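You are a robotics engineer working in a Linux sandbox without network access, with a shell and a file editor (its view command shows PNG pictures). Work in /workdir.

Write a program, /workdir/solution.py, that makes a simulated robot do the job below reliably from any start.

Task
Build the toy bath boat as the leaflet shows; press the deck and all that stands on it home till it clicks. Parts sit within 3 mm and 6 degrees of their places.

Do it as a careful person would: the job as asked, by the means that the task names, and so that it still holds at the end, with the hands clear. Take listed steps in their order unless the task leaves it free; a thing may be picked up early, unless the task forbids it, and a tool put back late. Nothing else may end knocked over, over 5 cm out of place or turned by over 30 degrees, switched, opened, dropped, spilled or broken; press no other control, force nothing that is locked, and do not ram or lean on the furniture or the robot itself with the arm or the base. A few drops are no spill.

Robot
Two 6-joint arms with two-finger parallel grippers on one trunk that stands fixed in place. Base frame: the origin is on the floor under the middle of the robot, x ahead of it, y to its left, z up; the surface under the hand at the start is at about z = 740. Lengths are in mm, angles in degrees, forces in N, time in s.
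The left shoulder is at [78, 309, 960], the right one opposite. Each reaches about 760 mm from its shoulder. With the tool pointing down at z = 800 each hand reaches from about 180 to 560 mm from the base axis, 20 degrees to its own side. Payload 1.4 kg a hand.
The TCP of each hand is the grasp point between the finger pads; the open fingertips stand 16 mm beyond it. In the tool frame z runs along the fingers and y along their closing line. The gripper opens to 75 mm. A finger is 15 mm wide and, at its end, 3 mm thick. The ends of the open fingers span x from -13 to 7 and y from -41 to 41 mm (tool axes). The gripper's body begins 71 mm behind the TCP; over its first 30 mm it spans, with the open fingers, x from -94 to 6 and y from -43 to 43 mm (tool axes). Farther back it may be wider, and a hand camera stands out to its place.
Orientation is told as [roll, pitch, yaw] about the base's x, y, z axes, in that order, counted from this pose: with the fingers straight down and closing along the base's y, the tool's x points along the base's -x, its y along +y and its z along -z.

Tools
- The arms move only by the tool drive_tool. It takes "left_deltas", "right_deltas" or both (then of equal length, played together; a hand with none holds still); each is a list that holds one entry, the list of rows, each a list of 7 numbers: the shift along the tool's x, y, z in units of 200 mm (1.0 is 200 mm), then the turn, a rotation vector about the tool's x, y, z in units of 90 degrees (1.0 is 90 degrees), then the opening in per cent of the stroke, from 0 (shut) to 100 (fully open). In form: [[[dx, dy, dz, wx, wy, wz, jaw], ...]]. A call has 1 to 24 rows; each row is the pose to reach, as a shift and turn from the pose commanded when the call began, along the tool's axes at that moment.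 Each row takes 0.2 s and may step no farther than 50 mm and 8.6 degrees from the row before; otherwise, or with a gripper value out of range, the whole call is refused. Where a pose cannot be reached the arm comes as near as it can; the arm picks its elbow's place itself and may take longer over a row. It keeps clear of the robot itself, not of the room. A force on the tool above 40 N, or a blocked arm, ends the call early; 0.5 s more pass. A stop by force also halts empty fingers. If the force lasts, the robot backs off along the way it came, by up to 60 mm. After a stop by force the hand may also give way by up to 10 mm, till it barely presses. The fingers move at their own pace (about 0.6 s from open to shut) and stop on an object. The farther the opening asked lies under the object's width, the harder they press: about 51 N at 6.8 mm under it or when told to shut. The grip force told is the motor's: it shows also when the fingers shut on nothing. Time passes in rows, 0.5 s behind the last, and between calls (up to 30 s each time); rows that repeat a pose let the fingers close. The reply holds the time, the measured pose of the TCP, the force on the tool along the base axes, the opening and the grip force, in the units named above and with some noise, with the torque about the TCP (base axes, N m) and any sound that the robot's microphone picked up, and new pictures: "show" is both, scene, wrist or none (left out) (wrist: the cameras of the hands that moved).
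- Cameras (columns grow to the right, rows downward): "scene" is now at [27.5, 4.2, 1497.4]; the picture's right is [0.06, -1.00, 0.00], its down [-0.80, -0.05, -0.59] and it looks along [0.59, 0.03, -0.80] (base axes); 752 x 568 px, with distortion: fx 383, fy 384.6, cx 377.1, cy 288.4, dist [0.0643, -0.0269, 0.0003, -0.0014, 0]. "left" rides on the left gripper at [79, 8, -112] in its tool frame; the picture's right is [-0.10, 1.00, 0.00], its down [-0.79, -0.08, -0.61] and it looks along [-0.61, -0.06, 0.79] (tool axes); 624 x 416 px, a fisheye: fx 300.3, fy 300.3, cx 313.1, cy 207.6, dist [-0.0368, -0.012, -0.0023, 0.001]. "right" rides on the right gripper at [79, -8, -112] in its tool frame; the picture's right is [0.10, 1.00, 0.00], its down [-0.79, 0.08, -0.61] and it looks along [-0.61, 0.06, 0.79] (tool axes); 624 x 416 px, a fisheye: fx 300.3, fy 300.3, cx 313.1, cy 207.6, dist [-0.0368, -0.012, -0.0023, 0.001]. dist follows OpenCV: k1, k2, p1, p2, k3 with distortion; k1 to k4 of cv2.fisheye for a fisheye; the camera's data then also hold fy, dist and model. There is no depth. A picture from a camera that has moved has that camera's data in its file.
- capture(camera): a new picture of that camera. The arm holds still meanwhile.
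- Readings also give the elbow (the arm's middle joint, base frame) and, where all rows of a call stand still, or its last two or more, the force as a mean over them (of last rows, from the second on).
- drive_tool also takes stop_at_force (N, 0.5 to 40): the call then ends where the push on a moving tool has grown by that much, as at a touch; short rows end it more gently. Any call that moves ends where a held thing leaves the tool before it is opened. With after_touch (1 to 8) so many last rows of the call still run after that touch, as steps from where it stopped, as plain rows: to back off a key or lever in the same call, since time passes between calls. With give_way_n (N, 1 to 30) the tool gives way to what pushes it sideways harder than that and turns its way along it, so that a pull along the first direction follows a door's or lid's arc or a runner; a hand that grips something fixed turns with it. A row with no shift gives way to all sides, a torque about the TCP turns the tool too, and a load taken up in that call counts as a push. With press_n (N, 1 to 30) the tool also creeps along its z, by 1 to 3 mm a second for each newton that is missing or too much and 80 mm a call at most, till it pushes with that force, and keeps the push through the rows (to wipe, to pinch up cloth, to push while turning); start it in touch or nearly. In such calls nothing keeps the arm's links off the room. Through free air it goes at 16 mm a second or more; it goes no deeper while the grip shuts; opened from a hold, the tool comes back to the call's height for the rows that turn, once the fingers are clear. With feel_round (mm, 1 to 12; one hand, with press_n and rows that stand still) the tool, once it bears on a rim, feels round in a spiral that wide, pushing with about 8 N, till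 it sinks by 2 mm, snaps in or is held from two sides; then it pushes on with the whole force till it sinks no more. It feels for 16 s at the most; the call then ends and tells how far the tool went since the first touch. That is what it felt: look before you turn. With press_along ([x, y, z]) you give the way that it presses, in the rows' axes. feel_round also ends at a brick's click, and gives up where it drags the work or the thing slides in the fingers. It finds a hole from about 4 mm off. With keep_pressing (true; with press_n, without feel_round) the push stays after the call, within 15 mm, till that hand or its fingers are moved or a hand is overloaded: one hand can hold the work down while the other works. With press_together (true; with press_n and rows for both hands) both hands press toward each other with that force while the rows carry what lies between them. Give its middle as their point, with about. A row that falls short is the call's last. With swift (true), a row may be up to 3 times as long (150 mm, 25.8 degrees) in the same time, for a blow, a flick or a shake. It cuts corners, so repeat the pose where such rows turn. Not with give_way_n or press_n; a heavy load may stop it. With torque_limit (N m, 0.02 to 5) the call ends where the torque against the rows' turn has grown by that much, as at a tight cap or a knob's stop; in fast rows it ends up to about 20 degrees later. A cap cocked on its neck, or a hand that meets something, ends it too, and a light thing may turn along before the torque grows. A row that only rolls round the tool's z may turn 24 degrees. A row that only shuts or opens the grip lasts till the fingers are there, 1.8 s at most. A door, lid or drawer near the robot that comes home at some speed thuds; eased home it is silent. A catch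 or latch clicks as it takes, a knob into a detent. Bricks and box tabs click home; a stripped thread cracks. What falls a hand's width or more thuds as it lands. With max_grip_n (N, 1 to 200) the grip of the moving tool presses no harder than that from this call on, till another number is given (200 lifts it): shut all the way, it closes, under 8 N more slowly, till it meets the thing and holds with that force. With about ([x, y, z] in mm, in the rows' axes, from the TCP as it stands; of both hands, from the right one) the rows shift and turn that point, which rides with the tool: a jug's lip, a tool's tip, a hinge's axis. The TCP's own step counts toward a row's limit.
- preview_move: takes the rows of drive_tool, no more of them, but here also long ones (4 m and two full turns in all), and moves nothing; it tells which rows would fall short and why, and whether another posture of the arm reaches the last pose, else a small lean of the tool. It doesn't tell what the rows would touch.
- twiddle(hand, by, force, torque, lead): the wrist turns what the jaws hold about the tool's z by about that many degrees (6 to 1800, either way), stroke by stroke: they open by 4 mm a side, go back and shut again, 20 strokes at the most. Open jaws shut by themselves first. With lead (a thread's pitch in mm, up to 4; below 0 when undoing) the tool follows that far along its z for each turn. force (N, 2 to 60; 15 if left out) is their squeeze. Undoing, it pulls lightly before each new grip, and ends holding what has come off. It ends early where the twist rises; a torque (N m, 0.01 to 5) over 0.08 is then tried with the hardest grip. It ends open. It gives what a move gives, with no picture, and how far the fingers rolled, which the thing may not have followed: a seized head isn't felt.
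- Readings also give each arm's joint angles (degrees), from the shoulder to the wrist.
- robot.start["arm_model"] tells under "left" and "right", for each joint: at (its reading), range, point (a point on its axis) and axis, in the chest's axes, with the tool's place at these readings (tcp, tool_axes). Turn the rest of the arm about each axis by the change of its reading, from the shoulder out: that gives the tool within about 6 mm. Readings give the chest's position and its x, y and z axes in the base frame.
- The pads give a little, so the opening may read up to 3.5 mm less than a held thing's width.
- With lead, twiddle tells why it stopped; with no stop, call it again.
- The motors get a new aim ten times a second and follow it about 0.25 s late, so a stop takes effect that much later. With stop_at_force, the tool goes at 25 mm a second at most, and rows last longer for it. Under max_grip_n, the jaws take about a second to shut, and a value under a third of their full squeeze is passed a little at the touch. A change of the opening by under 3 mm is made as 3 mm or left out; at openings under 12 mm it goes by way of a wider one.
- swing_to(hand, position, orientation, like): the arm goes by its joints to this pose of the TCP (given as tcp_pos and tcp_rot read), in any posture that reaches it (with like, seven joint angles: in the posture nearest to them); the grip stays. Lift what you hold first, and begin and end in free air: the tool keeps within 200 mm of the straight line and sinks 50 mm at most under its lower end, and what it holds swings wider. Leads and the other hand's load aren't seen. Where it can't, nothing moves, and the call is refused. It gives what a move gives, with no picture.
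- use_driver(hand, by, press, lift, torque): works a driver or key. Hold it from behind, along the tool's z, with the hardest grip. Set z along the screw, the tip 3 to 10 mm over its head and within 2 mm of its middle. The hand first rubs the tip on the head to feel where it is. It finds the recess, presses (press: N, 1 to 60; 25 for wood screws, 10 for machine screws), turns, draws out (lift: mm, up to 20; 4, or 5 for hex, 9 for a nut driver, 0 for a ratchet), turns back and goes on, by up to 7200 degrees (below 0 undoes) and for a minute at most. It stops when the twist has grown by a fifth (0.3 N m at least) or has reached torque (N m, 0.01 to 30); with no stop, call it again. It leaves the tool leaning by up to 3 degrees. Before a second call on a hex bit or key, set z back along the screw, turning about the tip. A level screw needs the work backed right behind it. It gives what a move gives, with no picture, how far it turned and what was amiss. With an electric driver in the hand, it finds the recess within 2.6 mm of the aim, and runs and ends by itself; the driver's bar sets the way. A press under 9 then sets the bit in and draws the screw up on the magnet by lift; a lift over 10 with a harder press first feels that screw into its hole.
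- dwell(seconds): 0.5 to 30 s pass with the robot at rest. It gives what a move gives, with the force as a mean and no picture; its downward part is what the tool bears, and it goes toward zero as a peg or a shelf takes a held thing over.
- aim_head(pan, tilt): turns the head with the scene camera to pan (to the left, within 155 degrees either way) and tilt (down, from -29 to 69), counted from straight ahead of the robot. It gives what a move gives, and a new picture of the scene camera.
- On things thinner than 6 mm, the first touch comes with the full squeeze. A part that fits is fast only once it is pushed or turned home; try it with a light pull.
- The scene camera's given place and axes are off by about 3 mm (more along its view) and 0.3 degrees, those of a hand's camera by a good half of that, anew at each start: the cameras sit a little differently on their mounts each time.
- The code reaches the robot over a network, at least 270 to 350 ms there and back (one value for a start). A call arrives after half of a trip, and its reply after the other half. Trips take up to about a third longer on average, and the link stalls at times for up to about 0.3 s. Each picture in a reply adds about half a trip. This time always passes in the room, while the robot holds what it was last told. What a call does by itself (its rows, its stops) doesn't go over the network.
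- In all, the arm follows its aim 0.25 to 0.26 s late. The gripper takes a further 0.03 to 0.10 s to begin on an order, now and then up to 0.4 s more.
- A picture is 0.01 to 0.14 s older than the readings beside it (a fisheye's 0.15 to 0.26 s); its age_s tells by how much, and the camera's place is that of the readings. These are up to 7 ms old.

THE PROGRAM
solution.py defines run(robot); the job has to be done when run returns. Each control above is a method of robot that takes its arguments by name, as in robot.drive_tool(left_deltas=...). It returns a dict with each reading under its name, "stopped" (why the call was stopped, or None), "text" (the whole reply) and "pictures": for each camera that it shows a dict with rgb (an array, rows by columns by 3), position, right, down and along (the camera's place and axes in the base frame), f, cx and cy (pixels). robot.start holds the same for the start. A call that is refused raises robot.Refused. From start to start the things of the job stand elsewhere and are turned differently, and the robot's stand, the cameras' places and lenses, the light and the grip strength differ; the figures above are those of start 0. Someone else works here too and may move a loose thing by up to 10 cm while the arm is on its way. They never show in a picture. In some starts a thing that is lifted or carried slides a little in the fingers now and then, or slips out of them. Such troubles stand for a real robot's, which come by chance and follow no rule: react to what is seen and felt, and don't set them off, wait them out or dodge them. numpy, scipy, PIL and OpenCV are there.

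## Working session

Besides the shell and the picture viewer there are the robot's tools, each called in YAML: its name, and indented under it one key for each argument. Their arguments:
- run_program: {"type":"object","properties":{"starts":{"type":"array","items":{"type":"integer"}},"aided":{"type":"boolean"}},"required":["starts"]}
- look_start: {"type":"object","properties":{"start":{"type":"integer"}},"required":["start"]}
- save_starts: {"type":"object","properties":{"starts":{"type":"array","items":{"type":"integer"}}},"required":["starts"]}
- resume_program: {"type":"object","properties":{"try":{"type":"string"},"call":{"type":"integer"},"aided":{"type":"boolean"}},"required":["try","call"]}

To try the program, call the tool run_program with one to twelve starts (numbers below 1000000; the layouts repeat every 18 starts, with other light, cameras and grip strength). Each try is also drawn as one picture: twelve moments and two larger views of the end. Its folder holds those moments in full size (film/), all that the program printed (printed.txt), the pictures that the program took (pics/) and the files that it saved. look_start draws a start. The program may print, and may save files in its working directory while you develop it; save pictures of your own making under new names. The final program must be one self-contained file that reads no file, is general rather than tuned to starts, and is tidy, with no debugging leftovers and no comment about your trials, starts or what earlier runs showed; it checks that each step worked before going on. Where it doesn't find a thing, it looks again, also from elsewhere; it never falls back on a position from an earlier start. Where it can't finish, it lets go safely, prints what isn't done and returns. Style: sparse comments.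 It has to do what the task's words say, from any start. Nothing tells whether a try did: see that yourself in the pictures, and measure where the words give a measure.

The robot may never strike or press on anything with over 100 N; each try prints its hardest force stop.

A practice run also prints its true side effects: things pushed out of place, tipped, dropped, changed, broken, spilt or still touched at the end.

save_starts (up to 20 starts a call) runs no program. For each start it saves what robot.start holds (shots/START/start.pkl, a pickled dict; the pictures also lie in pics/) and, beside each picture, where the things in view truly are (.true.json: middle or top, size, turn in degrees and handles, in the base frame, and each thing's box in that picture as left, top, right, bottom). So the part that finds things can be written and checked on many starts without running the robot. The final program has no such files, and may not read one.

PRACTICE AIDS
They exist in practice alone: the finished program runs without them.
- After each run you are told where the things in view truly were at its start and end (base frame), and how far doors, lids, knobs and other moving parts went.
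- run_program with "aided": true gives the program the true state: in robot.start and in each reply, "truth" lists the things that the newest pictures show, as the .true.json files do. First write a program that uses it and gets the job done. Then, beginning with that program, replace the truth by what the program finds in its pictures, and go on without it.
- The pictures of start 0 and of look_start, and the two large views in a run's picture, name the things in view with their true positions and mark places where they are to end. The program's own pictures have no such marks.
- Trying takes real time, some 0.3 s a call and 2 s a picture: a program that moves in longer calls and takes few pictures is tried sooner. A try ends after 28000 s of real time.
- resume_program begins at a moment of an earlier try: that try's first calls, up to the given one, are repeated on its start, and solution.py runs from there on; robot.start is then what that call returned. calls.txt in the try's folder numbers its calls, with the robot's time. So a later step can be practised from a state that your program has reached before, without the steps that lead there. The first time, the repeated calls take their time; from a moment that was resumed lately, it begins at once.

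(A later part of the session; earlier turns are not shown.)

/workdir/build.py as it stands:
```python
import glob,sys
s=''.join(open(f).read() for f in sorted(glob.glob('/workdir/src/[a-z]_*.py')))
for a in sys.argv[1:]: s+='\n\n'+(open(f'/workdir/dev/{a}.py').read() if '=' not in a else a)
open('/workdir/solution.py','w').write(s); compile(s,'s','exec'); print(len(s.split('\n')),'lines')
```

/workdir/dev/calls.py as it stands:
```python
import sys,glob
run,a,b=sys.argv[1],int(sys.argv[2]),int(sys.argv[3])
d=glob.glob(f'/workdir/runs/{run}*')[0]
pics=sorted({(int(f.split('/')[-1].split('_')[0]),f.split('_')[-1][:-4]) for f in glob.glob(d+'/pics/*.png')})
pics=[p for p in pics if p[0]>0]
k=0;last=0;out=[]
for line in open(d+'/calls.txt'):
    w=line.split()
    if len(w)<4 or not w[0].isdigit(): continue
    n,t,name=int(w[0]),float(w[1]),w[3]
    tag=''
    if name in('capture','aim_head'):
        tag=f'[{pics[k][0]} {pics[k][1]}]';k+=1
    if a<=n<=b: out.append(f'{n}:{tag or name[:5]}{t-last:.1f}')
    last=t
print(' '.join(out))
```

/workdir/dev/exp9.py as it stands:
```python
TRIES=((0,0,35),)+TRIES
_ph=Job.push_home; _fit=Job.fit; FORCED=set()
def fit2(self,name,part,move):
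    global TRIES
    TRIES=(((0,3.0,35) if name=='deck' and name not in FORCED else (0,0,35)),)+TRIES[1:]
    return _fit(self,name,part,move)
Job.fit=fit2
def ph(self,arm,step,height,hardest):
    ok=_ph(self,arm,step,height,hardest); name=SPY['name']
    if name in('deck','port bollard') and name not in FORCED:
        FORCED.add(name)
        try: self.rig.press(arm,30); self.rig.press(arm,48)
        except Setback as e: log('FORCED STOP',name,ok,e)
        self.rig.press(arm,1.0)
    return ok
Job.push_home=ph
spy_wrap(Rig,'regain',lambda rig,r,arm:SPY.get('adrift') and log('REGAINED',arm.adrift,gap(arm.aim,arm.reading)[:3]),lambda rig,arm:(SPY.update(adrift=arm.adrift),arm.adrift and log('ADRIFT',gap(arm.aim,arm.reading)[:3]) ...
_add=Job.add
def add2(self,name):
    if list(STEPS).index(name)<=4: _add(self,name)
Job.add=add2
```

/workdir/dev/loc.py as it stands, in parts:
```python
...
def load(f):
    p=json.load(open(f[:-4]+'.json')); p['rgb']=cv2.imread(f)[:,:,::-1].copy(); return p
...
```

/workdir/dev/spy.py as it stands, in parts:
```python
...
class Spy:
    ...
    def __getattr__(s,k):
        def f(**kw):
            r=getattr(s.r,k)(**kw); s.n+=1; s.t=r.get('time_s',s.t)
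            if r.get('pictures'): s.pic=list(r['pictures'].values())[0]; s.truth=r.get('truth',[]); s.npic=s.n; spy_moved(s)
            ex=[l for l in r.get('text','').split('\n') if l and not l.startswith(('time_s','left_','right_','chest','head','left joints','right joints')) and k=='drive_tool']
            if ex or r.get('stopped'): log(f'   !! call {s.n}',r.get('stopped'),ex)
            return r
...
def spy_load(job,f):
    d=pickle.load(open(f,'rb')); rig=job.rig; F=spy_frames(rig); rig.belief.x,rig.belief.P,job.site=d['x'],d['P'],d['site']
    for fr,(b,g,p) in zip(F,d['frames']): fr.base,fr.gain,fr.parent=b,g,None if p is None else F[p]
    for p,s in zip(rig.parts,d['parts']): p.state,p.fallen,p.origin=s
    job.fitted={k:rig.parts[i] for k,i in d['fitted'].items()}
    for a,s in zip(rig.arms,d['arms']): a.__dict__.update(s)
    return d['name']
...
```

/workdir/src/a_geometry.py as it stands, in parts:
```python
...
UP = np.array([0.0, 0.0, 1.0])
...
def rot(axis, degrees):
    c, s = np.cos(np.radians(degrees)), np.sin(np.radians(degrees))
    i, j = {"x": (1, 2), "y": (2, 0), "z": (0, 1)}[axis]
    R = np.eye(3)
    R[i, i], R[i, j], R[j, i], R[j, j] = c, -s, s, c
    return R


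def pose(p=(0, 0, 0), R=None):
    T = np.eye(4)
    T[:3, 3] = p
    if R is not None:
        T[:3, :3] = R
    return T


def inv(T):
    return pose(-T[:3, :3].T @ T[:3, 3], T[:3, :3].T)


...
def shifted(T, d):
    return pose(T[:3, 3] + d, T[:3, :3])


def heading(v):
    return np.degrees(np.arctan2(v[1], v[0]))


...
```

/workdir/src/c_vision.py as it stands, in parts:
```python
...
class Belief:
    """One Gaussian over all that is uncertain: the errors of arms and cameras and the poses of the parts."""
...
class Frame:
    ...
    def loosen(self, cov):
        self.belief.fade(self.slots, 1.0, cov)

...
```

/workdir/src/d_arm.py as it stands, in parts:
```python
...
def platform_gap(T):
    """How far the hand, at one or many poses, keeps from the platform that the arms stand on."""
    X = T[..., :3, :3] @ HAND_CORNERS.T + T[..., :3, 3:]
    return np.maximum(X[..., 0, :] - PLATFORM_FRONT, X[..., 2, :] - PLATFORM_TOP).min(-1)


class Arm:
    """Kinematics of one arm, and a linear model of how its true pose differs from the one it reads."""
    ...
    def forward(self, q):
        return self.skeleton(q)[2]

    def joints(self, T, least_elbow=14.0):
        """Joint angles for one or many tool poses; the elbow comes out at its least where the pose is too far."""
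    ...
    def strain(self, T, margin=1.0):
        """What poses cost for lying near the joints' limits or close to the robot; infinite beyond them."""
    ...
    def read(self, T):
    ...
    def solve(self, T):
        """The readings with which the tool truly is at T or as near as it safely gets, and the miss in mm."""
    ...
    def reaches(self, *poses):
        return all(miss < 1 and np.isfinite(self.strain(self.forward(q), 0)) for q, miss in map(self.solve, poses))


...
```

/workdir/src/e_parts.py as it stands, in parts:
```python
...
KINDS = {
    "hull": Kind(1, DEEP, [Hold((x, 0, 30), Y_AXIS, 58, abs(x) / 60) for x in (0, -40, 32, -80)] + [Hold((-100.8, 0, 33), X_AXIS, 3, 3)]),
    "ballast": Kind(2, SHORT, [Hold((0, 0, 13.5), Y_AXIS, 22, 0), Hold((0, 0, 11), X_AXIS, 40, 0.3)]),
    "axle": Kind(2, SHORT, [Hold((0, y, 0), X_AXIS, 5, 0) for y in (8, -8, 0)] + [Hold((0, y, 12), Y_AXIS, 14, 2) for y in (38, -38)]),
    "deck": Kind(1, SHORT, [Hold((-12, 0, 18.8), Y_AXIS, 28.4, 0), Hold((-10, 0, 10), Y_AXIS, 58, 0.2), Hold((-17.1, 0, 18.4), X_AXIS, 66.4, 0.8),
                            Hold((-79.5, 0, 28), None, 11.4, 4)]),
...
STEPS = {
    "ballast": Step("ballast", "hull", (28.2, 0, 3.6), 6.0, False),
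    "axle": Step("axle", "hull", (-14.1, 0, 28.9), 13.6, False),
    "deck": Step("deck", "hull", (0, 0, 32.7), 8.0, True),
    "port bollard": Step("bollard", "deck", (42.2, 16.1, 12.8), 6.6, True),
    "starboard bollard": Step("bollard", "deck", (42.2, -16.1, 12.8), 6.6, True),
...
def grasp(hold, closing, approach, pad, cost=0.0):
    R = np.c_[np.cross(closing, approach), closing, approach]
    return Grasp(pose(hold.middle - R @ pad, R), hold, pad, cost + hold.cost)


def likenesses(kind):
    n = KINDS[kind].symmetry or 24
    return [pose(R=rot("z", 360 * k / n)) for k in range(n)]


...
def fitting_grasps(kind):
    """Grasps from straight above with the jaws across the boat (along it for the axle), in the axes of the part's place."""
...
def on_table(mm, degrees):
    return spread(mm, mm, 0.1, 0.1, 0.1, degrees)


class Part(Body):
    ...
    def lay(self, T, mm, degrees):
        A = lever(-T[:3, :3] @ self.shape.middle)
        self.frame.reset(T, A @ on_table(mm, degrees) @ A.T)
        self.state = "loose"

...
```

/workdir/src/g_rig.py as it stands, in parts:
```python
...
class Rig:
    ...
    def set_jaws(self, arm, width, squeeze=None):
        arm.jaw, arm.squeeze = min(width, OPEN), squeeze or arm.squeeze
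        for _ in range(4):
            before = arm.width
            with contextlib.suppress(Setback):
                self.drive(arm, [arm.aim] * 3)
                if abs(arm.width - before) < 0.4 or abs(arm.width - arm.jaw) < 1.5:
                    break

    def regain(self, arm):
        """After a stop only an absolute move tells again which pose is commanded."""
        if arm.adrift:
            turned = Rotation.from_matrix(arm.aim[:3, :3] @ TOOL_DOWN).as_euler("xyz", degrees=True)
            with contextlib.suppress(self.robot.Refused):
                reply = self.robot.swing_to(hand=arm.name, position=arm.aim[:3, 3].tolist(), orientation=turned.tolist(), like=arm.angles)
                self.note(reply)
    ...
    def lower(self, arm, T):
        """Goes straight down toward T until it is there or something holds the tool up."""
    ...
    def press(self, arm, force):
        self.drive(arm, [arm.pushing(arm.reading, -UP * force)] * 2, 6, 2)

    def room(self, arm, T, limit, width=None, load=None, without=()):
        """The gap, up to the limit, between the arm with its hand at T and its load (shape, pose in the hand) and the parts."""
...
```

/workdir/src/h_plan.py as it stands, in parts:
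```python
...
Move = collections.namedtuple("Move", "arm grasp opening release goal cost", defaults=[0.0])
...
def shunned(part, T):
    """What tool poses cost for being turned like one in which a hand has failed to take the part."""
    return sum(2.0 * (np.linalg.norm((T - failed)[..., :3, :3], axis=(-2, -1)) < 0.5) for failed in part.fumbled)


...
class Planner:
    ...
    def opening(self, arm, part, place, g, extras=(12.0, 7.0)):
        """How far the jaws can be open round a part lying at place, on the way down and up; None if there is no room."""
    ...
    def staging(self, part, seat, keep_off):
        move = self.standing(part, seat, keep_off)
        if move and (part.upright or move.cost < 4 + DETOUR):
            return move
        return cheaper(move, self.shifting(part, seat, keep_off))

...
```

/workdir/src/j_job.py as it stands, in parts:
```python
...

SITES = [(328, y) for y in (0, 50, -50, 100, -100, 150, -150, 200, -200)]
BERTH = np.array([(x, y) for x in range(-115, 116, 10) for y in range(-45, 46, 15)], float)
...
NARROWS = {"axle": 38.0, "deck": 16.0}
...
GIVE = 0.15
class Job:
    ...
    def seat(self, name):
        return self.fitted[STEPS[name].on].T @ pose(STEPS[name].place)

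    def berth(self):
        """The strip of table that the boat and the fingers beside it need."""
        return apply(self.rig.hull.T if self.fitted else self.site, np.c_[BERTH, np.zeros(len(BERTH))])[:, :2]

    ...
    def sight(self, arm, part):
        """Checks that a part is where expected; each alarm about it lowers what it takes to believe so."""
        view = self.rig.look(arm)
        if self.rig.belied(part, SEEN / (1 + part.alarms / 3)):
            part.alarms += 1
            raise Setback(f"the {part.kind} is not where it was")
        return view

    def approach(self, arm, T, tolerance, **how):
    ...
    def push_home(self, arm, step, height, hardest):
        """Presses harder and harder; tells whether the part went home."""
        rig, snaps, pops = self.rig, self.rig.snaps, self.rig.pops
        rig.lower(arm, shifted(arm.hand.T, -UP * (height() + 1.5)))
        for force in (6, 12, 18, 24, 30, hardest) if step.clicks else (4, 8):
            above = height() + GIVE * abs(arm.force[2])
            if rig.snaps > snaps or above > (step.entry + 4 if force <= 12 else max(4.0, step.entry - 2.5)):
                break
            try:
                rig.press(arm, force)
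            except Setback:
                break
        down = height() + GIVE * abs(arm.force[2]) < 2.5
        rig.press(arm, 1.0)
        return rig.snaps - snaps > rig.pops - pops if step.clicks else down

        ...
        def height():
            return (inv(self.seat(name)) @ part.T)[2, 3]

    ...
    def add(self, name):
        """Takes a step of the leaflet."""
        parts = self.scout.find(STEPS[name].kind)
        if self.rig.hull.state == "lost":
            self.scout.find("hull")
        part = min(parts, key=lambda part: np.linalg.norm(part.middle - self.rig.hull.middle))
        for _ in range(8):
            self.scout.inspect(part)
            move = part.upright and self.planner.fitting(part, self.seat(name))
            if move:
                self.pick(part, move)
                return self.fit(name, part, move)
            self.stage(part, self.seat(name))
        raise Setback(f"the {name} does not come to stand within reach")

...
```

```bash
cd /workdir; awk '/^FIT port/{f=1} f' runs/031_start222/log.txt | grep -v "rivals\|settle\|None \['stops so far[^']*'\]$" | cut -c1-250 | head -60; sed -n 60,125p src/h_plan.py; sed -n 156,190p src/h_plan.py
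```

```text
FIT port bollard
  look 554 hand hull=0.9 boll*=0.8 cabi=0.4  held [ 0.4 -0.2  0.7  0.3  0.4  0.1] sd[0.3 0.2 0.4 0.4 0.6 2.8] true-est [-1.9 -2.8 -0.1] tilt 1 yaw 114.0/86
  look 557 hand hull=0.9 boll*=0.7 cabi=0.3  held [ 0.5 -0.1  0.6  0.3  0.4  0. ] sd[0.3 0.2 0.4 0.4 0.6 2.8] true-est [-1.4 -2.8 -0. ] tilt 1 yaw 114.0/86
   !! call 568 None ['heard: snap', 'stops so far: 1']
  lower 570 left 0.9 F[0.4 0.4 8.7] lead[ -1.7  -1.6 -13.7] at[ 0.1  0.1 -0.7 -0.3  0.2  0.3]
  press 571 1.0 F[ 0.3 -0.9  1.2] lead[-0.2 -1.  -2.7] at[ 0.1  0.2  0.1 -0.3  0.3  0.3]
  press 572 30 F[-1.3 -0.9 28.3] lead[ -7.4 -32.5 -51. ] at[ 1.1  3.4 -5.1  0.7  0.   0.3]
   !! call 573 stopped in row 5 (right hand): the force on the tool passed its limit at 42 N (the readings are from after the stop); the commanded pose is now the measured one ['stops so far: 2, the hardest at 42 N', 'stopped in row 5 (right hand): t
FORCED STOP port bollard True the right arm stopped: stopped in row 5 (right hand): the force on the tool passed its limit at 42 N (the readings are from after the stop); the commanded pose is now the measured one
  press 574 1.0 F[-1.3 -0.7  6.1] lead[-2.4 -0.7 -1.2] at[ 2.9  3.8 -0.5  0.6 -0.5  0.2]
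ADRIFT [-1.1  1.5 11.9]
REGAINED False [0.4 1.7 2.8]
  look 578 hand hull=0.9 
DONE port bollard support 0.8184479809897857  true-est [-2.  -2.2 -0.6] tilt 0 yaw 115.0/178 hull  true-est [-2.2 -2.6 -0.4] tilt 0 yaw 178.0/178
STEP starboard bollard call 578 t 887.0
  look 581 scene hull=0.7 boll=0.1 
INSPECT bollard call 581 [324.6 326.9 747.6]
  look 583 hand hull=0.7 axle=0.3 
  found 583 bollard [324.2 326.4 747.5] up [0. 0. 1.] support 0.91  true-est [-1.2 -5.4  0.5] tilt 0 yaw 122.0/-4
PICK bollard call 583 t=900.8 left at[324.2 326.4 747.5] z-axis[-0.1 -0.  -1. ] q[ -7.  32. 120.  32.  90.   4.] hold(0, 0, 13) pad(0.0, 0.0, 5.5) open 27.0 -> [350. 320. 740.] up[0. 0. 1.] q[  2.  35. 115.  35.  92. -28.]
  look 585 hand hull=0.7 
  look 588 hand hull=0.8 
  look 596 hand boll*=0.7  held [-0.4  0.  -0.7 -0.  -0.2  0.1] sd[0.4 0.2 0.4 0.5 0.6 2.8] true-est [-0.2 -5.3  0. ] tilt 0 yaw 121.0/-4
  width 13.9
  look 599 hand hull=0.7 axle=0.4 boll*=1.0  held [-0.3  0.  -0.7 -0.  -0.1  0.1] sd[0.3 0.2 0.4 0.5 0.6 2.8] true-est [-0.7 -5.8 -0.3] tilt 0 yaw 80.0/-45
  lower 608 left 0.2 F[ 4.5 -0.8  6.4] lead[ -3.2  -4.8 -10. ] 
  look 611 hand hull=0.7 axle=0.5 boll=0.5 
INSPECT bollard call 611 [349.9 322.1 748. ]
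  look 613 hand hull=0.6 axle=0.3 
  found 613 bollard [350.  321.4 748. ] up [-0. -0.  1.] support 0.93  true-est [-1.  -6.4  0. ] tilt 0 yaw 80.0/-45
PICK bollard call 613 t=937.9 left at[350.  321.4 748. ] z-axis[-0.  0. -1.] q[  0.  31. 120.  29.  90. -30.] hold(0, 0, 13) pad(0.0, 0.0, 5.5) open 27.0 -> [350. 320. 740.] up[0. 0. 1.] q[ -7.  32. 119.  29.  90.  23.]
  look 615 hand hull=0.7 axle=0.4 
  look 619 hand hull=0.7 axle=0.4 
  look 625 hand hull=0.7 axle=0.4 boll*=0.9 boll=0.2  held [-0.4  0.   0.2  0.1  0.1  0.3] sd[0.3 0.2 0.4 0.5 0.6 2.8] true-est [-1.4 -6.  -0.4] tilt 0 yaw 80.0/-46
  width 13.9
  look 628 hand boll*=1.0  held [-0.4  0.1  0.1  0.1  0.1  0.3] sd[0.3 0.2 0.4 0.4 0.6 2.8] true-est [-1.  -5.8 -0.3] tilt 1 yaw 139.0/14
  lower 639 left 0.5 F[-1.2  1.1 11.3] lead[  0.1  -3.6 -13. ] 
  look 642 hand  
INSPECT bollard call 642 [350.  321.3 748. ]
  look 644 hand hull=0.6 axle=0.3 
  found 644 bollard [350.  320.4 748. ] up [-0.  0.  1.] support 0.93  true-est [-2.  -5.4 -0. ] tilt 0 yaw 140.0/15
PICK bollard call 644 t=977.0 left at[350.  320.4 748. ] z-axis[-0.  0. -1.] q[ -2.  32. 119.  29.  90. -16.] hold(0, 0, 13) pad(0.0, 0.0, 5.5) open 27.0 -> [350. 320. 740.] up[0. 0. 1.] q[ -5.  32. 118.  29.  90.  10.]
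  look 646 hand hull=0.7 axle=0.4 
  look 649 hand hull=0.6 axle=0.4 
  look 656 hand hull=0.7 axle=0.3 boll*=0.8  held [ 0.1  0.  -0.8  0.1  0.1 -0.2] sd[0.3 0.2 0.4 0.5 0.6 2.8] true-est [-1.6 -5.9 -0.4] tilt 0 yaw 140.0/15
  width 13.9
  look 659 hand boll*=1.0  held [ 0.1  0.1 -0.9  0.1  0.1 -0.2] sd[0.3 0.2 0.4 0.4 0.6 2.8] true-est [-0.8 -6.3  0.1] tilt 1 yaw 170.0/44
  lower 668 left 0.6 F[-1.2  1.1  8.8] lead[ -2.3  -3.9 -10.8] 
  look 671 hand  
INSPECT bollard call 671 [350.6 321.3 748. ]
  look 673 hand hull=0.6 axle=0.4 
  found 673 bollard [350.7 320.6 748. ] up [-0.  0.  1.] support 0.92  true-est [-1.7 -5.6 -0. ] tilt 0 yaw 171.0/45
PICK bollard call 673 t=1012.6 left at[350.7 320.6 748. ] z-axis[-0. -0. -1.] q[ -5.  33. 118.  30.  90.   3.] hold(0, 0, 13) pad(0.0, 0.0, 5.5) open 27.0 -> [350. 320. 740.] up[0. 0. 1.] q[ -8.  32. 120.  29.  90.  29.]
  look 675 hand hull=0.7 
  look 679 hand hull=0.8 
  look 686 hand hull=0.8 boll*=0.8  held [ 0.5  0.  -0.6 -0.   0.  -0.1] sd[0.3 0.2 0.4 0.4 0.6 2.8] true-est [-1.  -5.5 -0.4] tilt 0 yaw 171.0/45
  width 13.9
  look 689 hand boll*=1.0  held [ 0.5  0.1 -0.6 -0.   0.  -0.1] sd[0.3 0.2 0.4 0.4 0.6 2.8] true-est [-1.5 -5.8 -0.1] tilt 0 yaw -160.0/75
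  lower 698 left 0.8 F[-1.8  2.   8.6] lead[ -2.7  -5.3 -10.3] 
  look 701 hand  
                    and all(clearance(arm.shape(width), step, part.shape, place, 1.0) > 0.3 for step in way)
                    and all(self.rig.room(arm, step, 2.0, width, without=self.rig.carried(part)) > 0.9 for step in way)):
                return width
        return None

    def fitting(self, part, seat):
        """The move that takes an upright part straight to its place on the boat, or None."""
        options = []
        for arm in self.rig.arms:
            for g in fitting_grasps(part.kind):
                there = g.cost + arm.strain(seat @ g.T)
                for alike in likenesses(part.kind):
                    T = part.T @ alike @ g.T
                    options.append((there + arm.strain(T) + shunned(part, T), arm, g, alike))
        for cost, arm, g, alike in sorted(options, key=lambda option: option[0]):
            if not np.isfinite(cost):
                break
            turned = g._replace(T=alike @ g.T)
            opening = self.opening(arm, part, part.T, turned)
            release = opening and self.opening(arm, part, seat, g, (8.0, 5.0))
            if release:
                return Move(arm, turned, opening, release, seat @ inv(alike))
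        return None

    def fitting_strain(self, kind, places, seat):
        """For many upright places of a part, what its best grasp for the boat would cost there."""
        best = np.full(len(places), np.inf)
        for arm in self.rig.arms:
            for g in fitting_grasps(kind):
                there = g.cost + arm.strain(seat @ g.T)
                for alike in likenesses(kind)[::1 if KINDS[kind].symmetry else 3] if np.isfinite(there) else ():
                    best = np.minimum(best, there + arm.strain(places @ (alike @ g.T), 12))
        return best

    def shared_grasps(self, arm, part, *places):
        """What each grasp costs for keeping clear of the table with the part lying in all these ways."""
        _, Ts, costs = all_grasps(part.kind)
        for place in places:
            costs = costs + np.where(lowest(arm, place @ Ts, 14) < -1, np.inf, slant(place @ Ts))
        return costs

    def righting_strain(self, part, places):
        """For many places of a part lying one way, what the best grasp that could stand it up would cost there."""
        grasps, best = all_grasps(part.kind)[0], np.full(len(places), np.inf)
        for arm in self.rig.arms:
            costs = np.min([self.shared_grasps(arm, part, places[0], resting(part.shape, R, np.zeros(2))) + 3 * (R[2, 2] < 1)
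                            for R in [np.eye(3)] + ASLANT], 0)
            usable = (k for k in np.argsort(costs)[:min(300, np.isfinite(costs).sum())]
                      if clearance(arm.shape(grasps[k].hold.width + 2.5), grasps[k].T, part.shape, np.eye(4), 1.0) > 0.1)
            for k in itertools.islice(usable, 12):
                best = np.minimum(best, costs[k] + arm.strain(places @ grasps[k].T))
        return best

    def places(self, part, R, keep_off):
        """Resting poses at the free spots of the table, turned every way about the vertical, and what they cost."""
        taken = np.concatenate([apply(other.T, other.shape.probes[::5])[:, :2] for other in self.others(part)] + [keep_off])
        room = np.linalg.norm(SPOTS[:, None] - taken, axis=2).min(1) - part.shape.radius
        costs = np.maximum(0, 1 - room / 90) * 2 + np.linalg.norm(SPOTS - part.middle[:2], axis=1) / 400
        free = np.flatnonzero(room > min(25, np.sort(room)[-8]))
        free = free[np.argsort(costs[free])[:45]]
        turns = [resting(part.shape, rot("z", a) @ R, np.zeros(2)) for a in range(0, 360, 15)]
        places = np.array([shifted(T, np.r_[spot, 0]) for spot in SPOTS[free] for T in turns])
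        tried = sum(unlikeness(part, places, T) < 70 for T in part.tried)
        return places, np.repeat(costs[free], len(turns)) + 3.0 * tried

    def put_down(self, arm, part, g, places, costs):
    def standing(self, part, seat, keep_off):
        """The cheapest move that stands a part up within easy reach, or None."""
        strain = self.fitting_strain(part.kind, self.places(part, np.eye(3), keep_off)[0], seat)
        for R in [np.eye(3)] + ASLANT * (not part.upright):
            places, costs = self.places(part, R, keep_off)
            move = self.transfer(part, places, costs + strain + 3 * (R[2, 2] < 1))
            if move:
                return move
        return None

    def sequel(self, part, place, seat, keep_off):
        """What it would cost to stand a part up from another place."""
        base, part.frame.base = part.frame.base, place @ inv(part.T) @ part.frame.base
        move = self.standing(part, seat, keep_off)
        part.frame.base = base
        return move.cost if move else 25.0

    def shifting(self, part, seat, keep_off):
        """The cheapest move that lays a part where it can well be stood up, with the cost of both; or None."""
        moves = []
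        for R in sorted(rests(part.kind), key=lambda R: angle(R[2], part.T[2, :3]))[:1 if part.upright else None]:
            places, costs = self.places(part, R, keep_off)
            hoped = self.righting_strain(part, places)
            while len(moves) < 8 and (move := self.transfer(part, places, costs + hoped)):
                distance = unlikeness(part, places, move.goal)
                excess = self.sequel(part, move.goal, seat, keep_off) - hoped[distance.argmin()]
                moves.append(move._replace(cost=move.cost + excess))
                if excess < 2.5:
                    return min(moves, key=lambda move: move.cost)
                costs = costs + 4.0 * (distance < 90)
        return min(moves, key=lambda move: move.cost, default=None)

    def staging(self, part, seat, keep_off):
        move = self.standing(part, seat, keep_off)
        if move and (part.upright or move.cost < 4 + DETOUR):
```

```bash
cd /workdir; sed -n 1,60p src/h_plan.py; cat dev/fake.py | head -50; ls runs/031_start222/state
```

```text
# ---------------------------------------------------------------- planning

# A move of one part: the arm, its grasp, how far the jaws open at either end, where the part goes and what that costs.
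Move = collections.namedtuple("Move", "arm grasp opening release goal cost", defaults=[0.0])
DETOUR = 1.5
SPOTS = np.array([(x, y) for x in range(270, 500, 40) for y in range(-400, 401, 40)], float)
# A part that is let go leaning this much still comes to stand.
ASLANT = [rot(axis, degrees) for axis in "xy" for degrees in (8, -8)]


def slant(T):
    """What tool poses cost for leaning, above all sideways."""
    return 2 * (1 + T[..., 2, 2]) + 12 * T[..., 2, 1] ** 2


def lowest(arm, T, width):
    """How high over the table the hand is at one or many poses; its body counts as lower than its fingertips."""
    points = arm.shape(width).extremes
    return (T[..., 2, :3] @ points.T + T[..., 2, 3:] - np.where(points[:, 2] < -20, 5.0, 0.0)).min(-1) - TABLE


def distance_from(spots, part):
    """How near a part comes to any of these spots on the table."""
    return np.linalg.norm(spots[:, None] - apply(part.T, part.shape.probes[::5])[:, :2], axis=2).min()


def unlikeness(part, places, T):
    """How far many poses of a part are from one, a turn by 15 degrees counting as 55 mm."""
    return np.linalg.norm((places - T)[:, :3] @ np.r_[part.shape.middle, 1], axis=1) + 150 * np.linalg.norm((places - T)[:, :3, :3], axis=(1, 2))


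def shunned(part, T):
    """What tool poses cost for being turned like one in which a hand has failed to take the part."""
    return sum(2.0 * (np.linalg.norm((T - failed)[..., :3, :3], axis=(-2, -1)) < 0.5) for failed in part.fumbled)


def cheaper(direct, roundabout):
    return roundabout if not direct or roundabout and roundabout.cost + DETOUR < direct.cost else direct


class Planner:
    def __init__(self, rig):
        self.rig = rig

    def others(self, part):
        carried = self.rig.carried(part)
        return [other for other in self.rig.known if other not in carried]

    def opening(self, arm, part, place, g, extras=(12.0, 7.0)):
        """How far the jaws can be open round a part lying at place, on the way down and up; None if there is no room."""
        T, grazing = place @ g.T, g.pad in CORNERS
        way = [shifted(T, UP * up) for up in (0, 10, 22, HOVER)]
        if not arm.reaches(T, way[2]) or clearance(arm.shape(g.hold.width + 2.5), T, part.shape, place, 1.0) < 0.1:
            return None
        for extra in (6.0,) if grazing else extras:
            width = min(g.hold.width + extra, OPEN)
            if (lowest(arm, T, width) > (-1.0 if grazing else 0.2)
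                    and all(clearance(arm.shape(width), step, part.shape, place, 1.0) > 0.3 for step in way)
import sys; sys.path.insert(0,'/workdir'); import pickle,json,time
import solution
from solution import *
solution.LOG=open('/dev/null','w')
class R: pass
def world(s):
    seed,s=divmod(s,1000); job=world0(s); rig=job.rig; rng=np.random.default_rng(seed*1000+s)
    for p in rig.known:
        if seed: p.lay(shifted(p.T,np.array([9.,0,0])),1.5,2)
    for p in rig.known if seed>1 else ():
        if p.kind in('board','mast'): continue
        for _ in range(30):
            T=resting(p.shape,rot('z',rng.uniform(0,360))@p.T[:3,:3],p.middle+np.r_[rng.uniform(-40,8),rng.uniform(-40,40),0])
            far=min(np.linalg.norm((apply(T,p.shape.middle)-a.foot)[:2]) for a in rig.arms)
            if far<740 and apply(T,p.shape.extremes)[:,0].min()>215 and all(clearance(p.shape,T,o.shape,o.T,16)>=16 for o in rig.known if o is not p): p.lay(T,1.5,2); break
    return job
def world0(s):
    r=R(); r.start=pickle.load(open(f'/workdir/shots/{s}/start.pkl','rb')); r.Refused=KeyError
    job=Job(Spy(r)); T={}
    for c in ('scene','left','right'):
        tr=json.load(open(f'/workdir/shots/{s}/pics/000_{c}.true.json'))['things']
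        for t in tr: T[(t['name'],tuple(t['centre']))]=t
    for t in T.values():
        if t['name'] in NAMES: next(p for p in job.rig.parts if p.kind==NAMES[t['name']] and p.state=='lost').lay(truth_pose(t),1.5,2)
        if t['name']=='white mast': M=rot('z',t['yaw']); job.rig.board.lay(pose(np.r_[t['centre'][:2],740]+M@[40.5,0,0],M),1,1)
    return job
if __name__=='__main__':
  for s in map(int,sys.argv[1:]):
    job=world(s); rig=job.rig; out=[]; lost=[p.kind for p in rig.parts if p.state=='lost']
    def pick(part,move):
        T=part.T@move.grasp.T; U=move.goal@move.grasp.T; job._t=f"{part.kind[:4]}:{move.arm.name[0]}{angle(T[:3,2],-UP):.0f}>{angle(U[:3,2],-UP):.0f}"+(f"p{list(PAD_POINTS).index(move.grasp.pad)}" if move.grasp.pad not in (DEEP,SHORT) else '')+(f"h{[h is move.grasp.hold for h in KINDS[part.kind].holds].index(True)}" if move.grasp.hold.cost>1 else '')+f'({move.cost:.1f})'; part.origin=part.middle
    def put(part,move,wary=True): out.append(job._t); part.lay(resting(part.shape,part.shape.toppled(move.goal[:3,:3]),apply(move.goal,part.shape.middle)),1,1)
    def drag(part,arm,T,stroke): out.append(f'DRAG-{part.kind}:{arm.name[0]}{angle(T[:3,2],-UP):.0f}'); part.lay(shifted(part.T,stroke*.85),1,1)
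    def fit(name,part,move): part.frame.reset(inv(job.fitted[STEPS[name].on].T)@move.goal,PLAY[0],job.fitted[STEPS[name].on].frame); part.state='fitted'; job.fitted[name]=part; out.append('+'+move.arm.name[0])
    def inspect(part):
        if not list(itertools.islice(job.planner.lookouts(part.middle,part.shape.radius,[part,rig.board]),1)): out.append('NOLOOK-'+part.kind)
    def find(kind):
        r=[p for p in rig.known if p.kind==kind and p.state=='loose']
        if not r: raise Setback('unknown')
        return r
    job.pick,job.put,job.drag,job.fit,job.scout.inspect,job.scout.find=pick,put,drag,fit,inspect,find
    t=time.time()
    for name in ['hull']+list(STEPS):
        try: job.moor() if name=='hull' else job.add(name)
        except Setback as e:
            out.append(f'SETBACK({name} {e})')
            if name in('hull','deck','cabin','wheelhouse','roof','mast'): break
    solution._print(s,lost,' '.join(out),f'{time.time()-t:.0f}s',flush=True)
1079.pkl
108.pkl
1336.pkl
1585.pkl
1835.pkl
192.pkl
286.pkl
296.pkl
406.pkl
444.pkl
478.pkl
535.pkl
578.pkl
829.pkl
```

```bash
cd /workdir; mkdir -p /tmp/dbg; python - <<'E'
import glob
s=''.join(open(f).read() for f in sorted(glob.glob('/workdir/src/[a-z]_*.py')))+'\n\n'+open('/workdir/dev/spy.py').read()
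open('/tmp/dbg/sol.py','w').write(s)
E
cat > dev/t50.py <<'E'
import sys; sys.path.insert(0,'/tmp/dbg'); import pickle
import sol; from sol import *
sol.LOG=open('/dev/null','w'); P=sol._print
class R: pass
r=R(); r.start=pickle.load(open('/workdir/shots/6/start.pkl','rb')); r.Refused=KeyError
job=Job(Spy(r)); name=spy_load(job,sys.argv[1]); rig=job.rig; seat=job.seat(name); P(name,seat[:3,3],'hull',rig.hull.T[:3,3],heading(rig.hull.T[:3,0]))
part=[p for p in rig.parts if p.kind==STEPS[name].kind and p.state=='loose'][0]
for arm in rig.arms:
    for g in fitting_grasps(part.kind):
        T=seat@g.T; q,miss=arm.solve(T)
        P(arm.name,'strain',arm.strain(T),'q',arm.joints(T),'gap',platform_gap(T),'reaches',arm.reaches(T,shifted(T,UP*22)),'read q',q,miss,'gap read',platform_gap(arm.forward(q)),'opening',job.planner.opening(arm,part,seat,g,(8.,5.)),[round(rig.room(arm,shifted(T,UP*u),5,20,without=[part]),1) for u in(0,10,22,35)])
E
python dev/t50.py runs/031_start222/state/578.pkl;  python dev/t50.py runs/031_start222/state/829.pkl
```

```text
starboard bollard [281.2   3.3 786.7] hull [322.6 -14.4 740.4] 177.63650604871725
left strain 0.0 q [48.5 37.6 95.5 47.2 90.1 46.1] gap 30.656940140711242 reaches False read q [51.3 35.1 98.4 41.5 89.4 49.2] 0.12437295203697912 gap read 21.53059428258109 opening None [np.float64(3.4), 5.0, 5.0, 5.0]
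left strain inf q [  59.    27.5  112.3   40.6   90.1 -123.3] gap 28.672463954031144 reaches False read q [  62.4   25.7  113.5   35.7   89.  -117. ] 7.284995797124506 gap read 15.429641415360209 opening None [np.float64(3.4), 5.0, 5.0, 5.0]
right strain 0.0 q [48.5 37.6 95.6 46.6 89.6 50.8] gap 30.656940140711242 reaches True read q [47.7 37.3 96.2 47.2 88.5 53. ] 0.19386194834502013 gap read 30.909947771696977 opening 23.0 [np.float64(3.4), 5.0, 5.0, 5.0]
right strain inf q [  59.7   28.6  110.6   40.5   89.7 -118. ] gap 28.672463954031144 reaches True read q [  58.8   28.1  111.2   41.2   88.5 -116. ] 0.008634178649760488 gap read 27.042216479887145 opening 23.0 [np.float64(3.4), 5.0, 5.0, 5.0]
starboard bollard [282.2   3.4 785.3] hull [323.3 -16.2 739.7] 177.0192644752632
left strain 0.0 q [47.7 36.8 97.4 44.8 88.8 44.9] gap 31.699611042375494 reaches False read q [ 50.7  34.3 100.2  39.2  88.1  48.2] 0.12659583047704767 gap read 19.367678241547196 opening None [np.float64(3.4), 5.0, 5.0, 5.0]
left strain inf q [  58.3   26.5  114.4   37.9   89.  -124.6] gap 29.471387878955454 reaches False read q [  61.6   24.7  115.6   33.1   87.8 -117. ] 10.835485339663158 gap read 16.31560416241399 opening None [np.float64(3.4), 5.0, 5.0, 5.0]
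right strain 0.0 q [48.9 39.1 93.3 48.9 90.9 51.8] gap 31.699611042375494 reaches True read q [48.2 38.8 93.9 49.5 89.7 54. ] 0.20118609586080294 gap read 31.566397209865215 opening 23.0 [np.float64(3.4), 5.0, 5.0, 5.0]
right strain inf q [  60.    30.3  108.3   42.9   90.6 -117.1] gap 29.471387878955454 reaches True read q [  59.3   29.8  108.7   43.6   89.4 -115.1] 0.012361491825950194 gap read 27.444631818922915 opening 23.0 [np.float64(3.4), 5.0, 5.0, 5.0]
```

```bash
cd /workdir
cat > dev/t51.py <<'E'
import sys; sys.path.insert(0,'/tmp/dbg'); import pickle
import sol; from sol import *
P=sol._print
arm=Arm('left',Belief())
for x in (328,334,340):
    T={'hull':pose((x,0,740),rot('z',180))}; P('site',x)
    for n,s in STEPS.items():
        T[n]=T[s.on]@pose(s.place)
        g=min(fitting_grasps(s.kind),key=lambda g:g.cost+arm.strain(T[n]@g.T)); U=T[n]@g.T; V=shifted(U,UP*(NARROWS.get(n,s.entry)+24))
        if x==328 or n in('deck','port bollard','starboard bollard','upper ring','aft stack','beacon','pennant'): P('  ',n,'strain %.2f'%arm.strain(U),'gap %.0f'%platform_gap(U),'q',arm.joints(U).round(),'above',arm.joints(V).round()[2:4])
E
python dev/t51.py; grep -n "fitting_strain" src/*.py; grep -n "^SEEN\|^FOUND\|SEEN =" src/*.py
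```

```text
site 328
   ballast strain 0.00 gap 50 q [47. 44. 94. 42. 90. 47.] above [92. 47.]
   axle strain 0.00 gap 144 q [ 50.  48.  84.  48.  90. -40.] above [78. 59.]
   deck strain 0.00 gap 90 q [43. 46. 81. 53. 90. 43.] above [77. 60.]
   port bollard strain 0.00 gap 36 q [50. 41. 91. 49. 90. 50.] above [88. 54.]
   starboard bollard strain 0.00 gap 36 q [46. 36. 99. 45. 90. 46.] above [96. 51.]
   lower ring strain 0.06 gap 170 q [35. 51. 72. 57. 90. 80.] above [67. 65.]
   upper ring strain 0.07 gap 170 q [35. 51. 71. 59. 90. 80.] above [67. 65.]
   cabin strain 0.00 gap 95 q [42. 46. 79. 55. 90. 42.] above [75. 61.]
   aft stack strain 0.21 gap 123 q [40. 48. 65. 67. 90. 40.] above [59. 74.]
   fore stack strain 0.04 gap 99 q [42. 44. 73. 63. 90. 42.] above [68. 70.]
   wheelhouse strain 0.00 gap 71 q [45. 40. 83. 57. 90. 45.] above [79. 63.]
   roof strain 0.00 gap 76 q [44. 39. 81. 60. 90. 44.] above [76. 66.]
   beacon strain 0.00 gap 87 q [44. 38. 79. 63. 90. 44.] above [74. 69.]
   mast strain 0.00 gap 56 q [51. 31. 98. 51. 90. 51.] above [94. 58.]
   pennant strain 0.00 gap 96 q [51. 27. 92. 60. 90. 51.] above [87. 67.]
site 334
   deck strain 0.00 gap 96 q [42. 47. 79. 54. 90. 42.] above [75. 61.]
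   port bollard strain 0.00 gap 42 q [49. 41. 89. 49. 90. 49.] above [87. 55.]
   starboard bollard strain 0.00 gap 42 q [46. 37. 97. 46. 90. 46.] above [95. 52.]
   upper ring strain 0.11 gap 176 q [35. 52. 68. 60. 90. 80.] above [64. 66.]
   aft stack strain 0.28 gap 129 q [40. 50. 62. 68. 90. 40.] above [56. 75.]
   beacon strain 0.00 gap 87 q [44. 39. 78. 63. 90. 44.] above [72. 70.]
   pennant strain 0.00 gap 102 q [51. 28. 91. 61. 90. 51.] above [86. 68.]
site 340
   deck strain 0.00 gap 102 q [42. 48. 77. 54. 90. 42.] above [73. 61.]
   port bollard strain 0.00 gap 48 q [48. 42. 88. 50. 90. 48.] above [85. 56.]
   starboard bollard strain 0.00 gap 48 q [45. 38. 96. 47. 90. 45.] above [93. 52.]
   upper ring strain 0.17 gap 182 q [34. 53. 66. 61. 90. 79.] above [62. 67.]
   aft stack strain 0.03 gap 147 q [37. 43. 74. 63. 90. 82.] above [69. 69.]
   beacon strain 0.01 gap 87 q [43. 40. 76. 64. 90. 43.] above [71. 70.]
   pennant strain 0.00 gap 104 q [50. 29. 90. 61. 90. 50.] above [84. 68.]
src/h_plan.py:84:    def fitting_strain(self, kind, places, seat):
src/h_plan.py:158:        strain = self.fitting_strain(part.kind, self.places(part, np.eye(3), keep_off)[0], seat)
src/c_vision.py:19:SEEN = 0.33
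src/f_find.py:6:FOUND = 0.3
```

```bash
cd /workdir; python - <<'E'
def sub(p,a,b):
    s=open(p).read(); assert s.count(a)==1,(p,a,s.count(a)); open(p,'w').write(s.replace(a,b))
sub('src/h_plan.py','''    def fitting(self, part, seat):
        """The move that takes an upright part straight to its place on the boat, or None."""
        options = []
        for arm in self.rig.arms:
            for g in fitting_grasps(part.kind):
                there = g.cost + arm.strain(seat @ g.T)
                for alike in likenesses(part.kind):
                    T = part.T @ alike @ g.T
                    options.append((there + arm.strain(T) + shunned(part, T), arm, g, alike))
        for cost, arm, g, alike in sorted(options, key=lambda option: option[0]):
            if not np.isfinite(cost):
                break
            turned = g._replace(T=alike @ g.T)
            opening = self.opening(arm, part, part.T, turned)
            release = opening and self.opening(arm, part, seat, g, (8.0, 5.0))
            if release:
                return Move(arm, turned, opening, release, seat @ inv(alike))
        return None

    def fitting_strain(self, kind, places, seat):
        """For many upright places of a part, what its best grasp for the boat would cost there."""
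        best = np.full(len(places), np.inf)
        for arm in self.rig.arms:
            for g in fitting_grasps(kind):
                there = g.cost + arm.strain(seat @ g.T)
                for alike in likenesses(kind)[::1 if KINDS[kind].symmetry else 3] if np.isfinite(there) else ():
                    best = np.minimum(best, there + arm.strain(places @ (alike @ g.T), 12))
        return best
''','''    def seatings(self, part, seat):
        """The ways in which a hand may hold a part in its place on the boat; those that leave room to let go, if any do."""
        ways = [(g.cost + arm.strain(seat @ g.T), arm, g) for arm in self.rig.arms for g in fitting_grasps(part.kind)]
        ways = [Move(arm, g, None, self.opening(arm, part, seat, g, (8.0, 5.0)), seat, cost) for cost, arm, g in ways if np.isfinite(cost)]
        return [way for way in ways if way.release] or ways

    def fitting(self, part, seat):
        """The move that takes an upright part straight to its place on the boat, or None."""
        options = []
        for way in self.seatings(part, seat):
            for alike in likenesses(part.kind) if way.release else ():
                g = way.grasp._replace(T=alike @ way.grasp.T)
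                cost = way.cost + way.arm.strain(part.T @ g.T) + shunned(part, part.T @ g.T)
                options.append(way._replace(grasp=g, goal=seat @ inv(alike), cost=cost))
        for move in sorted(options, key=lambda move: move.cost):
            opening = np.isfinite(move.cost) and self.opening(move.arm, part, part.T, move.grasp)
            if opening:
                return move._replace(opening=opening)
        return None

    def fitting_strain(self, part, places, seat):
        """For many upright places of a part, what its best grasp for the boat would cost there."""
        best = np.full(len(places), np.inf)
        for way in self.seatings(part, seat):
            for alike in likenesses(part.kind)[::1 if KINDS[part.kind].symmetry else 3]:
                best = np.minimum(best, way.cost + way.arm.strain(places @ (alike @ way.grasp.T), 12))
        return best
''')
sub('src/h_plan.py','self.fitting_strain(part.kind, self.places','self.fitting_strain(part, self.places')
sub('src/j_job.py','SITES = [(328, y)','SITES = [(334, y)')
sub('src/j_job.py','''            part.alarms += 1
''','''            part.alarms += 1
            if part.state == "loose":
                part.frame.loosen(on_table(8, 4))
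''')
sub('src/j_job.py','''        rig.lower(arm, shifted(arm.hand.T, -UP * (height() + 1.5)))
        for force in (6, 12, 18, 24, 30, hardest) if step.clicks else (4, 8):
            above = height() + GIVE * abs(arm.force[2])
            if rig.snaps > snaps or above > (step.entry + 4 if force <= 12 else max(4.0, step.entry - 2.5)):
                break
            try:
                rig.press(arm, force)
            except Setback:
                break
        down = height() + GIVE * abs(arm.force[2]) < 2.5
        rig.press(arm, 1.0)
''','''        with contextlib.suppress(Setback):
            rig.lower(arm, shifted(arm.hand.T, -UP * (height() + 1.5)))
            for force in (6, 12, 18, 24, 30, hardest) if step.clicks else (4, 8):
                above = height() + GIVE * abs(arm.force[2])
                if rig.snaps > snaps or above > (step.entry + 4 if force <= 12 else max(4.0, step.entry - 2.5)):
                    break
                rig.press(arm, force)
        down = height() + GIVE * abs(arm.force[2]) < 2.5
        with contextlib.suppress(Setback):
            rig.press(arm, 1.0)
''')
sub('src/j_job.py','''        """Takes a step of the leaflet."""
''','''        """Takes a step of the leaflet."""
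        if name in self.fitted:
            return
''')
E
cat > dev/mk.sh <<'E'
cd /workdir; cat src/[a-z]_*.py > /tmp/dbg/sol.py; printf '\n\n' >> /tmp/dbg/sol.py; cat dev/spy.py >> /tmp/dbg/sol.py
E
sh dev/mk.sh; cat >> dev/t50.py <<'E'
import time; t=time.time()
m=job.planner.fitting(part,seat); P('fitting',m and (m.arm.name,m.opening,m.release,m.cost,(m.goal@m.grasp.T)[:3,1]),time.time()-t)
m=job.planner.staging(part,seat,job.berth()); P('staging',m and (m.arm.name,m.goal[:3,3],m.cost),time.time()-t)
part.lay(m.goal,1,1); m=job.planner.fitting(part,seat); P('then fitting',m and (m.arm.name,m.opening,m.release,m.cost))
E
python dev/t50.py runs/031_start222/state/578.pkl | tail -3; cat dev/all.sh dev/all2.sh; nproc
```

```text
fitting None 0.013701677322387695
staging ('left', array([270., 120., 740.]), np.float64(1.6991689707820006)) 0.9342210292816162
then fitting ('right', 27.0, 23.0, np.float64(0.40154772413868517))
(OMP_NUM_THREADS=1 python fake.py 0 1 2 3 4 5 6 7 8 > /tmp/f1 2>&1 &  OMP_NUM_THREADS=1 python fake.py 9 10 11 12 13 14 15 16 17 > /tmp/f2 2>&1; wait); cat /tmp/f1 /tmp/f2 | sed 's/ +[lr]//g'
A=("$@"); n=${#A[@]}; h=$((n/2))
(OMP_NUM_THREADS=1 python fake.py ${A[@]:0:h} > /tmp/f1 2>&1 &  OMP_NUM_THREADS=1 python fake.py ${A[@]:h} > /tmp/f2 2>&1; wait); cat /tmp/f1 /tmp/f2 | sed 's/ +[lr]//g' > /tmp/f3
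awk '{o=$1; for(i=2;i<=NF;i++) if($i ~ /DRAG|NOLOOK/) o=o" "$i; if(match($0,/SETBACK.*/)) o=o" "substr($0,RSTART,110); print o, NF, $NF}' /tmp/f3
2
```

```bash
cd /workdir; python build.py spy; cd dev; timeout 570 bash all2.sh $(seq 0 17); cut -c1-330 /tmp/f3 | head -8
```

```text
2212 lines
0 15 15s
1 18 36s
2 16 51s
3 DRAG-stack:l72 DRAG-stack:l66 17 49s
4 16 8s
5 16 7s
6 18 20s
7 15 5s
8 13 3s
9 16 22s
10 14 37s
11 14 11s
12 20 38s
13 15 25s
14 15 13s
15 DRAG-wheelhouse:r58 DRAG-roof:r66 DRAG-roof:r72 22 33s
16 15 7s
17 17 7s
0 [] deck:l0>0(3.2) hull:r55>55p2h4(11.0) hull:l5>5(0.0) ball:l40>40(2.8) cabi:r45>45(2.1) stac:r50>40(3.1) stac:r15>17(4.3) stac:r45>45(2.6) whee:r5>5(3.2) whee:r55>35p2(2.7) mast:r30>30(1.3) penn:r53>33p5(13.5) 15s
1 [] hull:r15>15(0.2) ball:l55>55(3.5) axle:l45>45(2.4) deck:r60>60h3(9.6) boll:l30>30(1.2) ring:r50>50p2(3.7) cabi:r55>55(3.5) stac:l21>20(5.5) stac:l30>60(3.1) stac:r5>9(4.1) stac:r45>45(2.6) whee:r55>35p2(2.7) mast:r35>35(1.3) penn:r1>1(11.2) penn:r53>33p5(10.8) 36s
2 [] stac:r45>45(3.0) beac:r0>0(0.7) hull:l0>0(0.0) ring:l35>35p2(3.0) cabi:l0>0(0.3) stac:l8>0(7.0) stac:l0>0(3.3) stac:l45>45(2.9) whee:l55>55p2(7.7) whee:l35>55p3(2.4) roof:l35>35p2(2.5) mast:l35>35(1.3) penn:l53>33p5(11.6) 51s
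3 [] cabi:r0>0(0.8) hull:l0>0(0.0) ball:l25>25(1.2) ring:l50>50p2(4.1) stac:r8>0(4.4) stac:r30>60p2(3.5) DRAG-stack:l72 DRAG-stack:l66 stac:l54>56p5(18.2) stac:r50>40(4.2) whee:l55>35p2(3.5) roof:l35>35p2(2.4) mast:r40>40(1.9) penn:r53>33p5(11.0) 49s
4 [] ball:r10>10(1.2) cabi:l0>0(1.7) hull:l15>15(1.5) deck:l50>50(5.2) boll:l45>45(1.9) stac:r45>45(4.5) stac:r12>10(4.0) stac:r45>45(2.6) whee:l55>55p2(8.3) whee:l35>55p3(2.4) mast:r30>30(1.1) penn:r49>49p2(14.1) penn:r53>33p5(10.8) 8s
5 [] deck:r5>5(2.9) hull:l50>50h3(5.9) hull:r5>5(0.0) ball:r25>25(1.3) boll:l30>30(1.1) stac:r21>20(5.3) stac:r30>60(3.0) stac:r30>60(3.6) whee:r10>10(2.7) whee:r55>35p2(2.5) mast:r45>45(1.9) penn:r19>19p2(12.4) penn:r53>33p5(10.8) 7s
6 [] boll:r0>0(0.6) ring:l0>0(0.6) roof:l10>10(1.4) hull:l20>20(0.4) ball:l25>25(1.1) axle:l25>25(0.9) deck:r40>40(4.5) ring:r50>50p2(4.2) stac:r30>60(3.7) stac:r35>36p2(5.9) stac:r30>60(2.8) whee:r50>50h2(7.5) whee:r55>35p2(2.4) mast:r30>30(1.3) penn:r36>53p6(10.9) 20s
7 [] ball:l0>0(0.4) ring:l5>5(1.0) whee:l55>35p2(3.5) hull:r15>15(1.5) hull:l0>0(0.0) deck:r30>30(4.0) ring:l35>35p2(2.9) cabi:r5>5(0.6) stac:r30>60(3.0) stac:r10>12(3.9) stac:r45>45(2.7) penn:r36>53p6(11.1) 5s
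```

```bash
cd /workdir; sed -i "s/if l and not l.startswith(('time_s',/if l and not l.startswith(('stops so far','time_s',/" dev/spy.py; python - <<'E'
p='dev/exp9.py'; s=open(p).read()
s=s.replace("        self.rig.press(arm,1.0)\n","        with contextlib.suppress(Setback): self.rig.press(arm,1.0)\n"); open(p,'w').write(s)
E
python build.py spy exp9
```

```text
2235 lines
```

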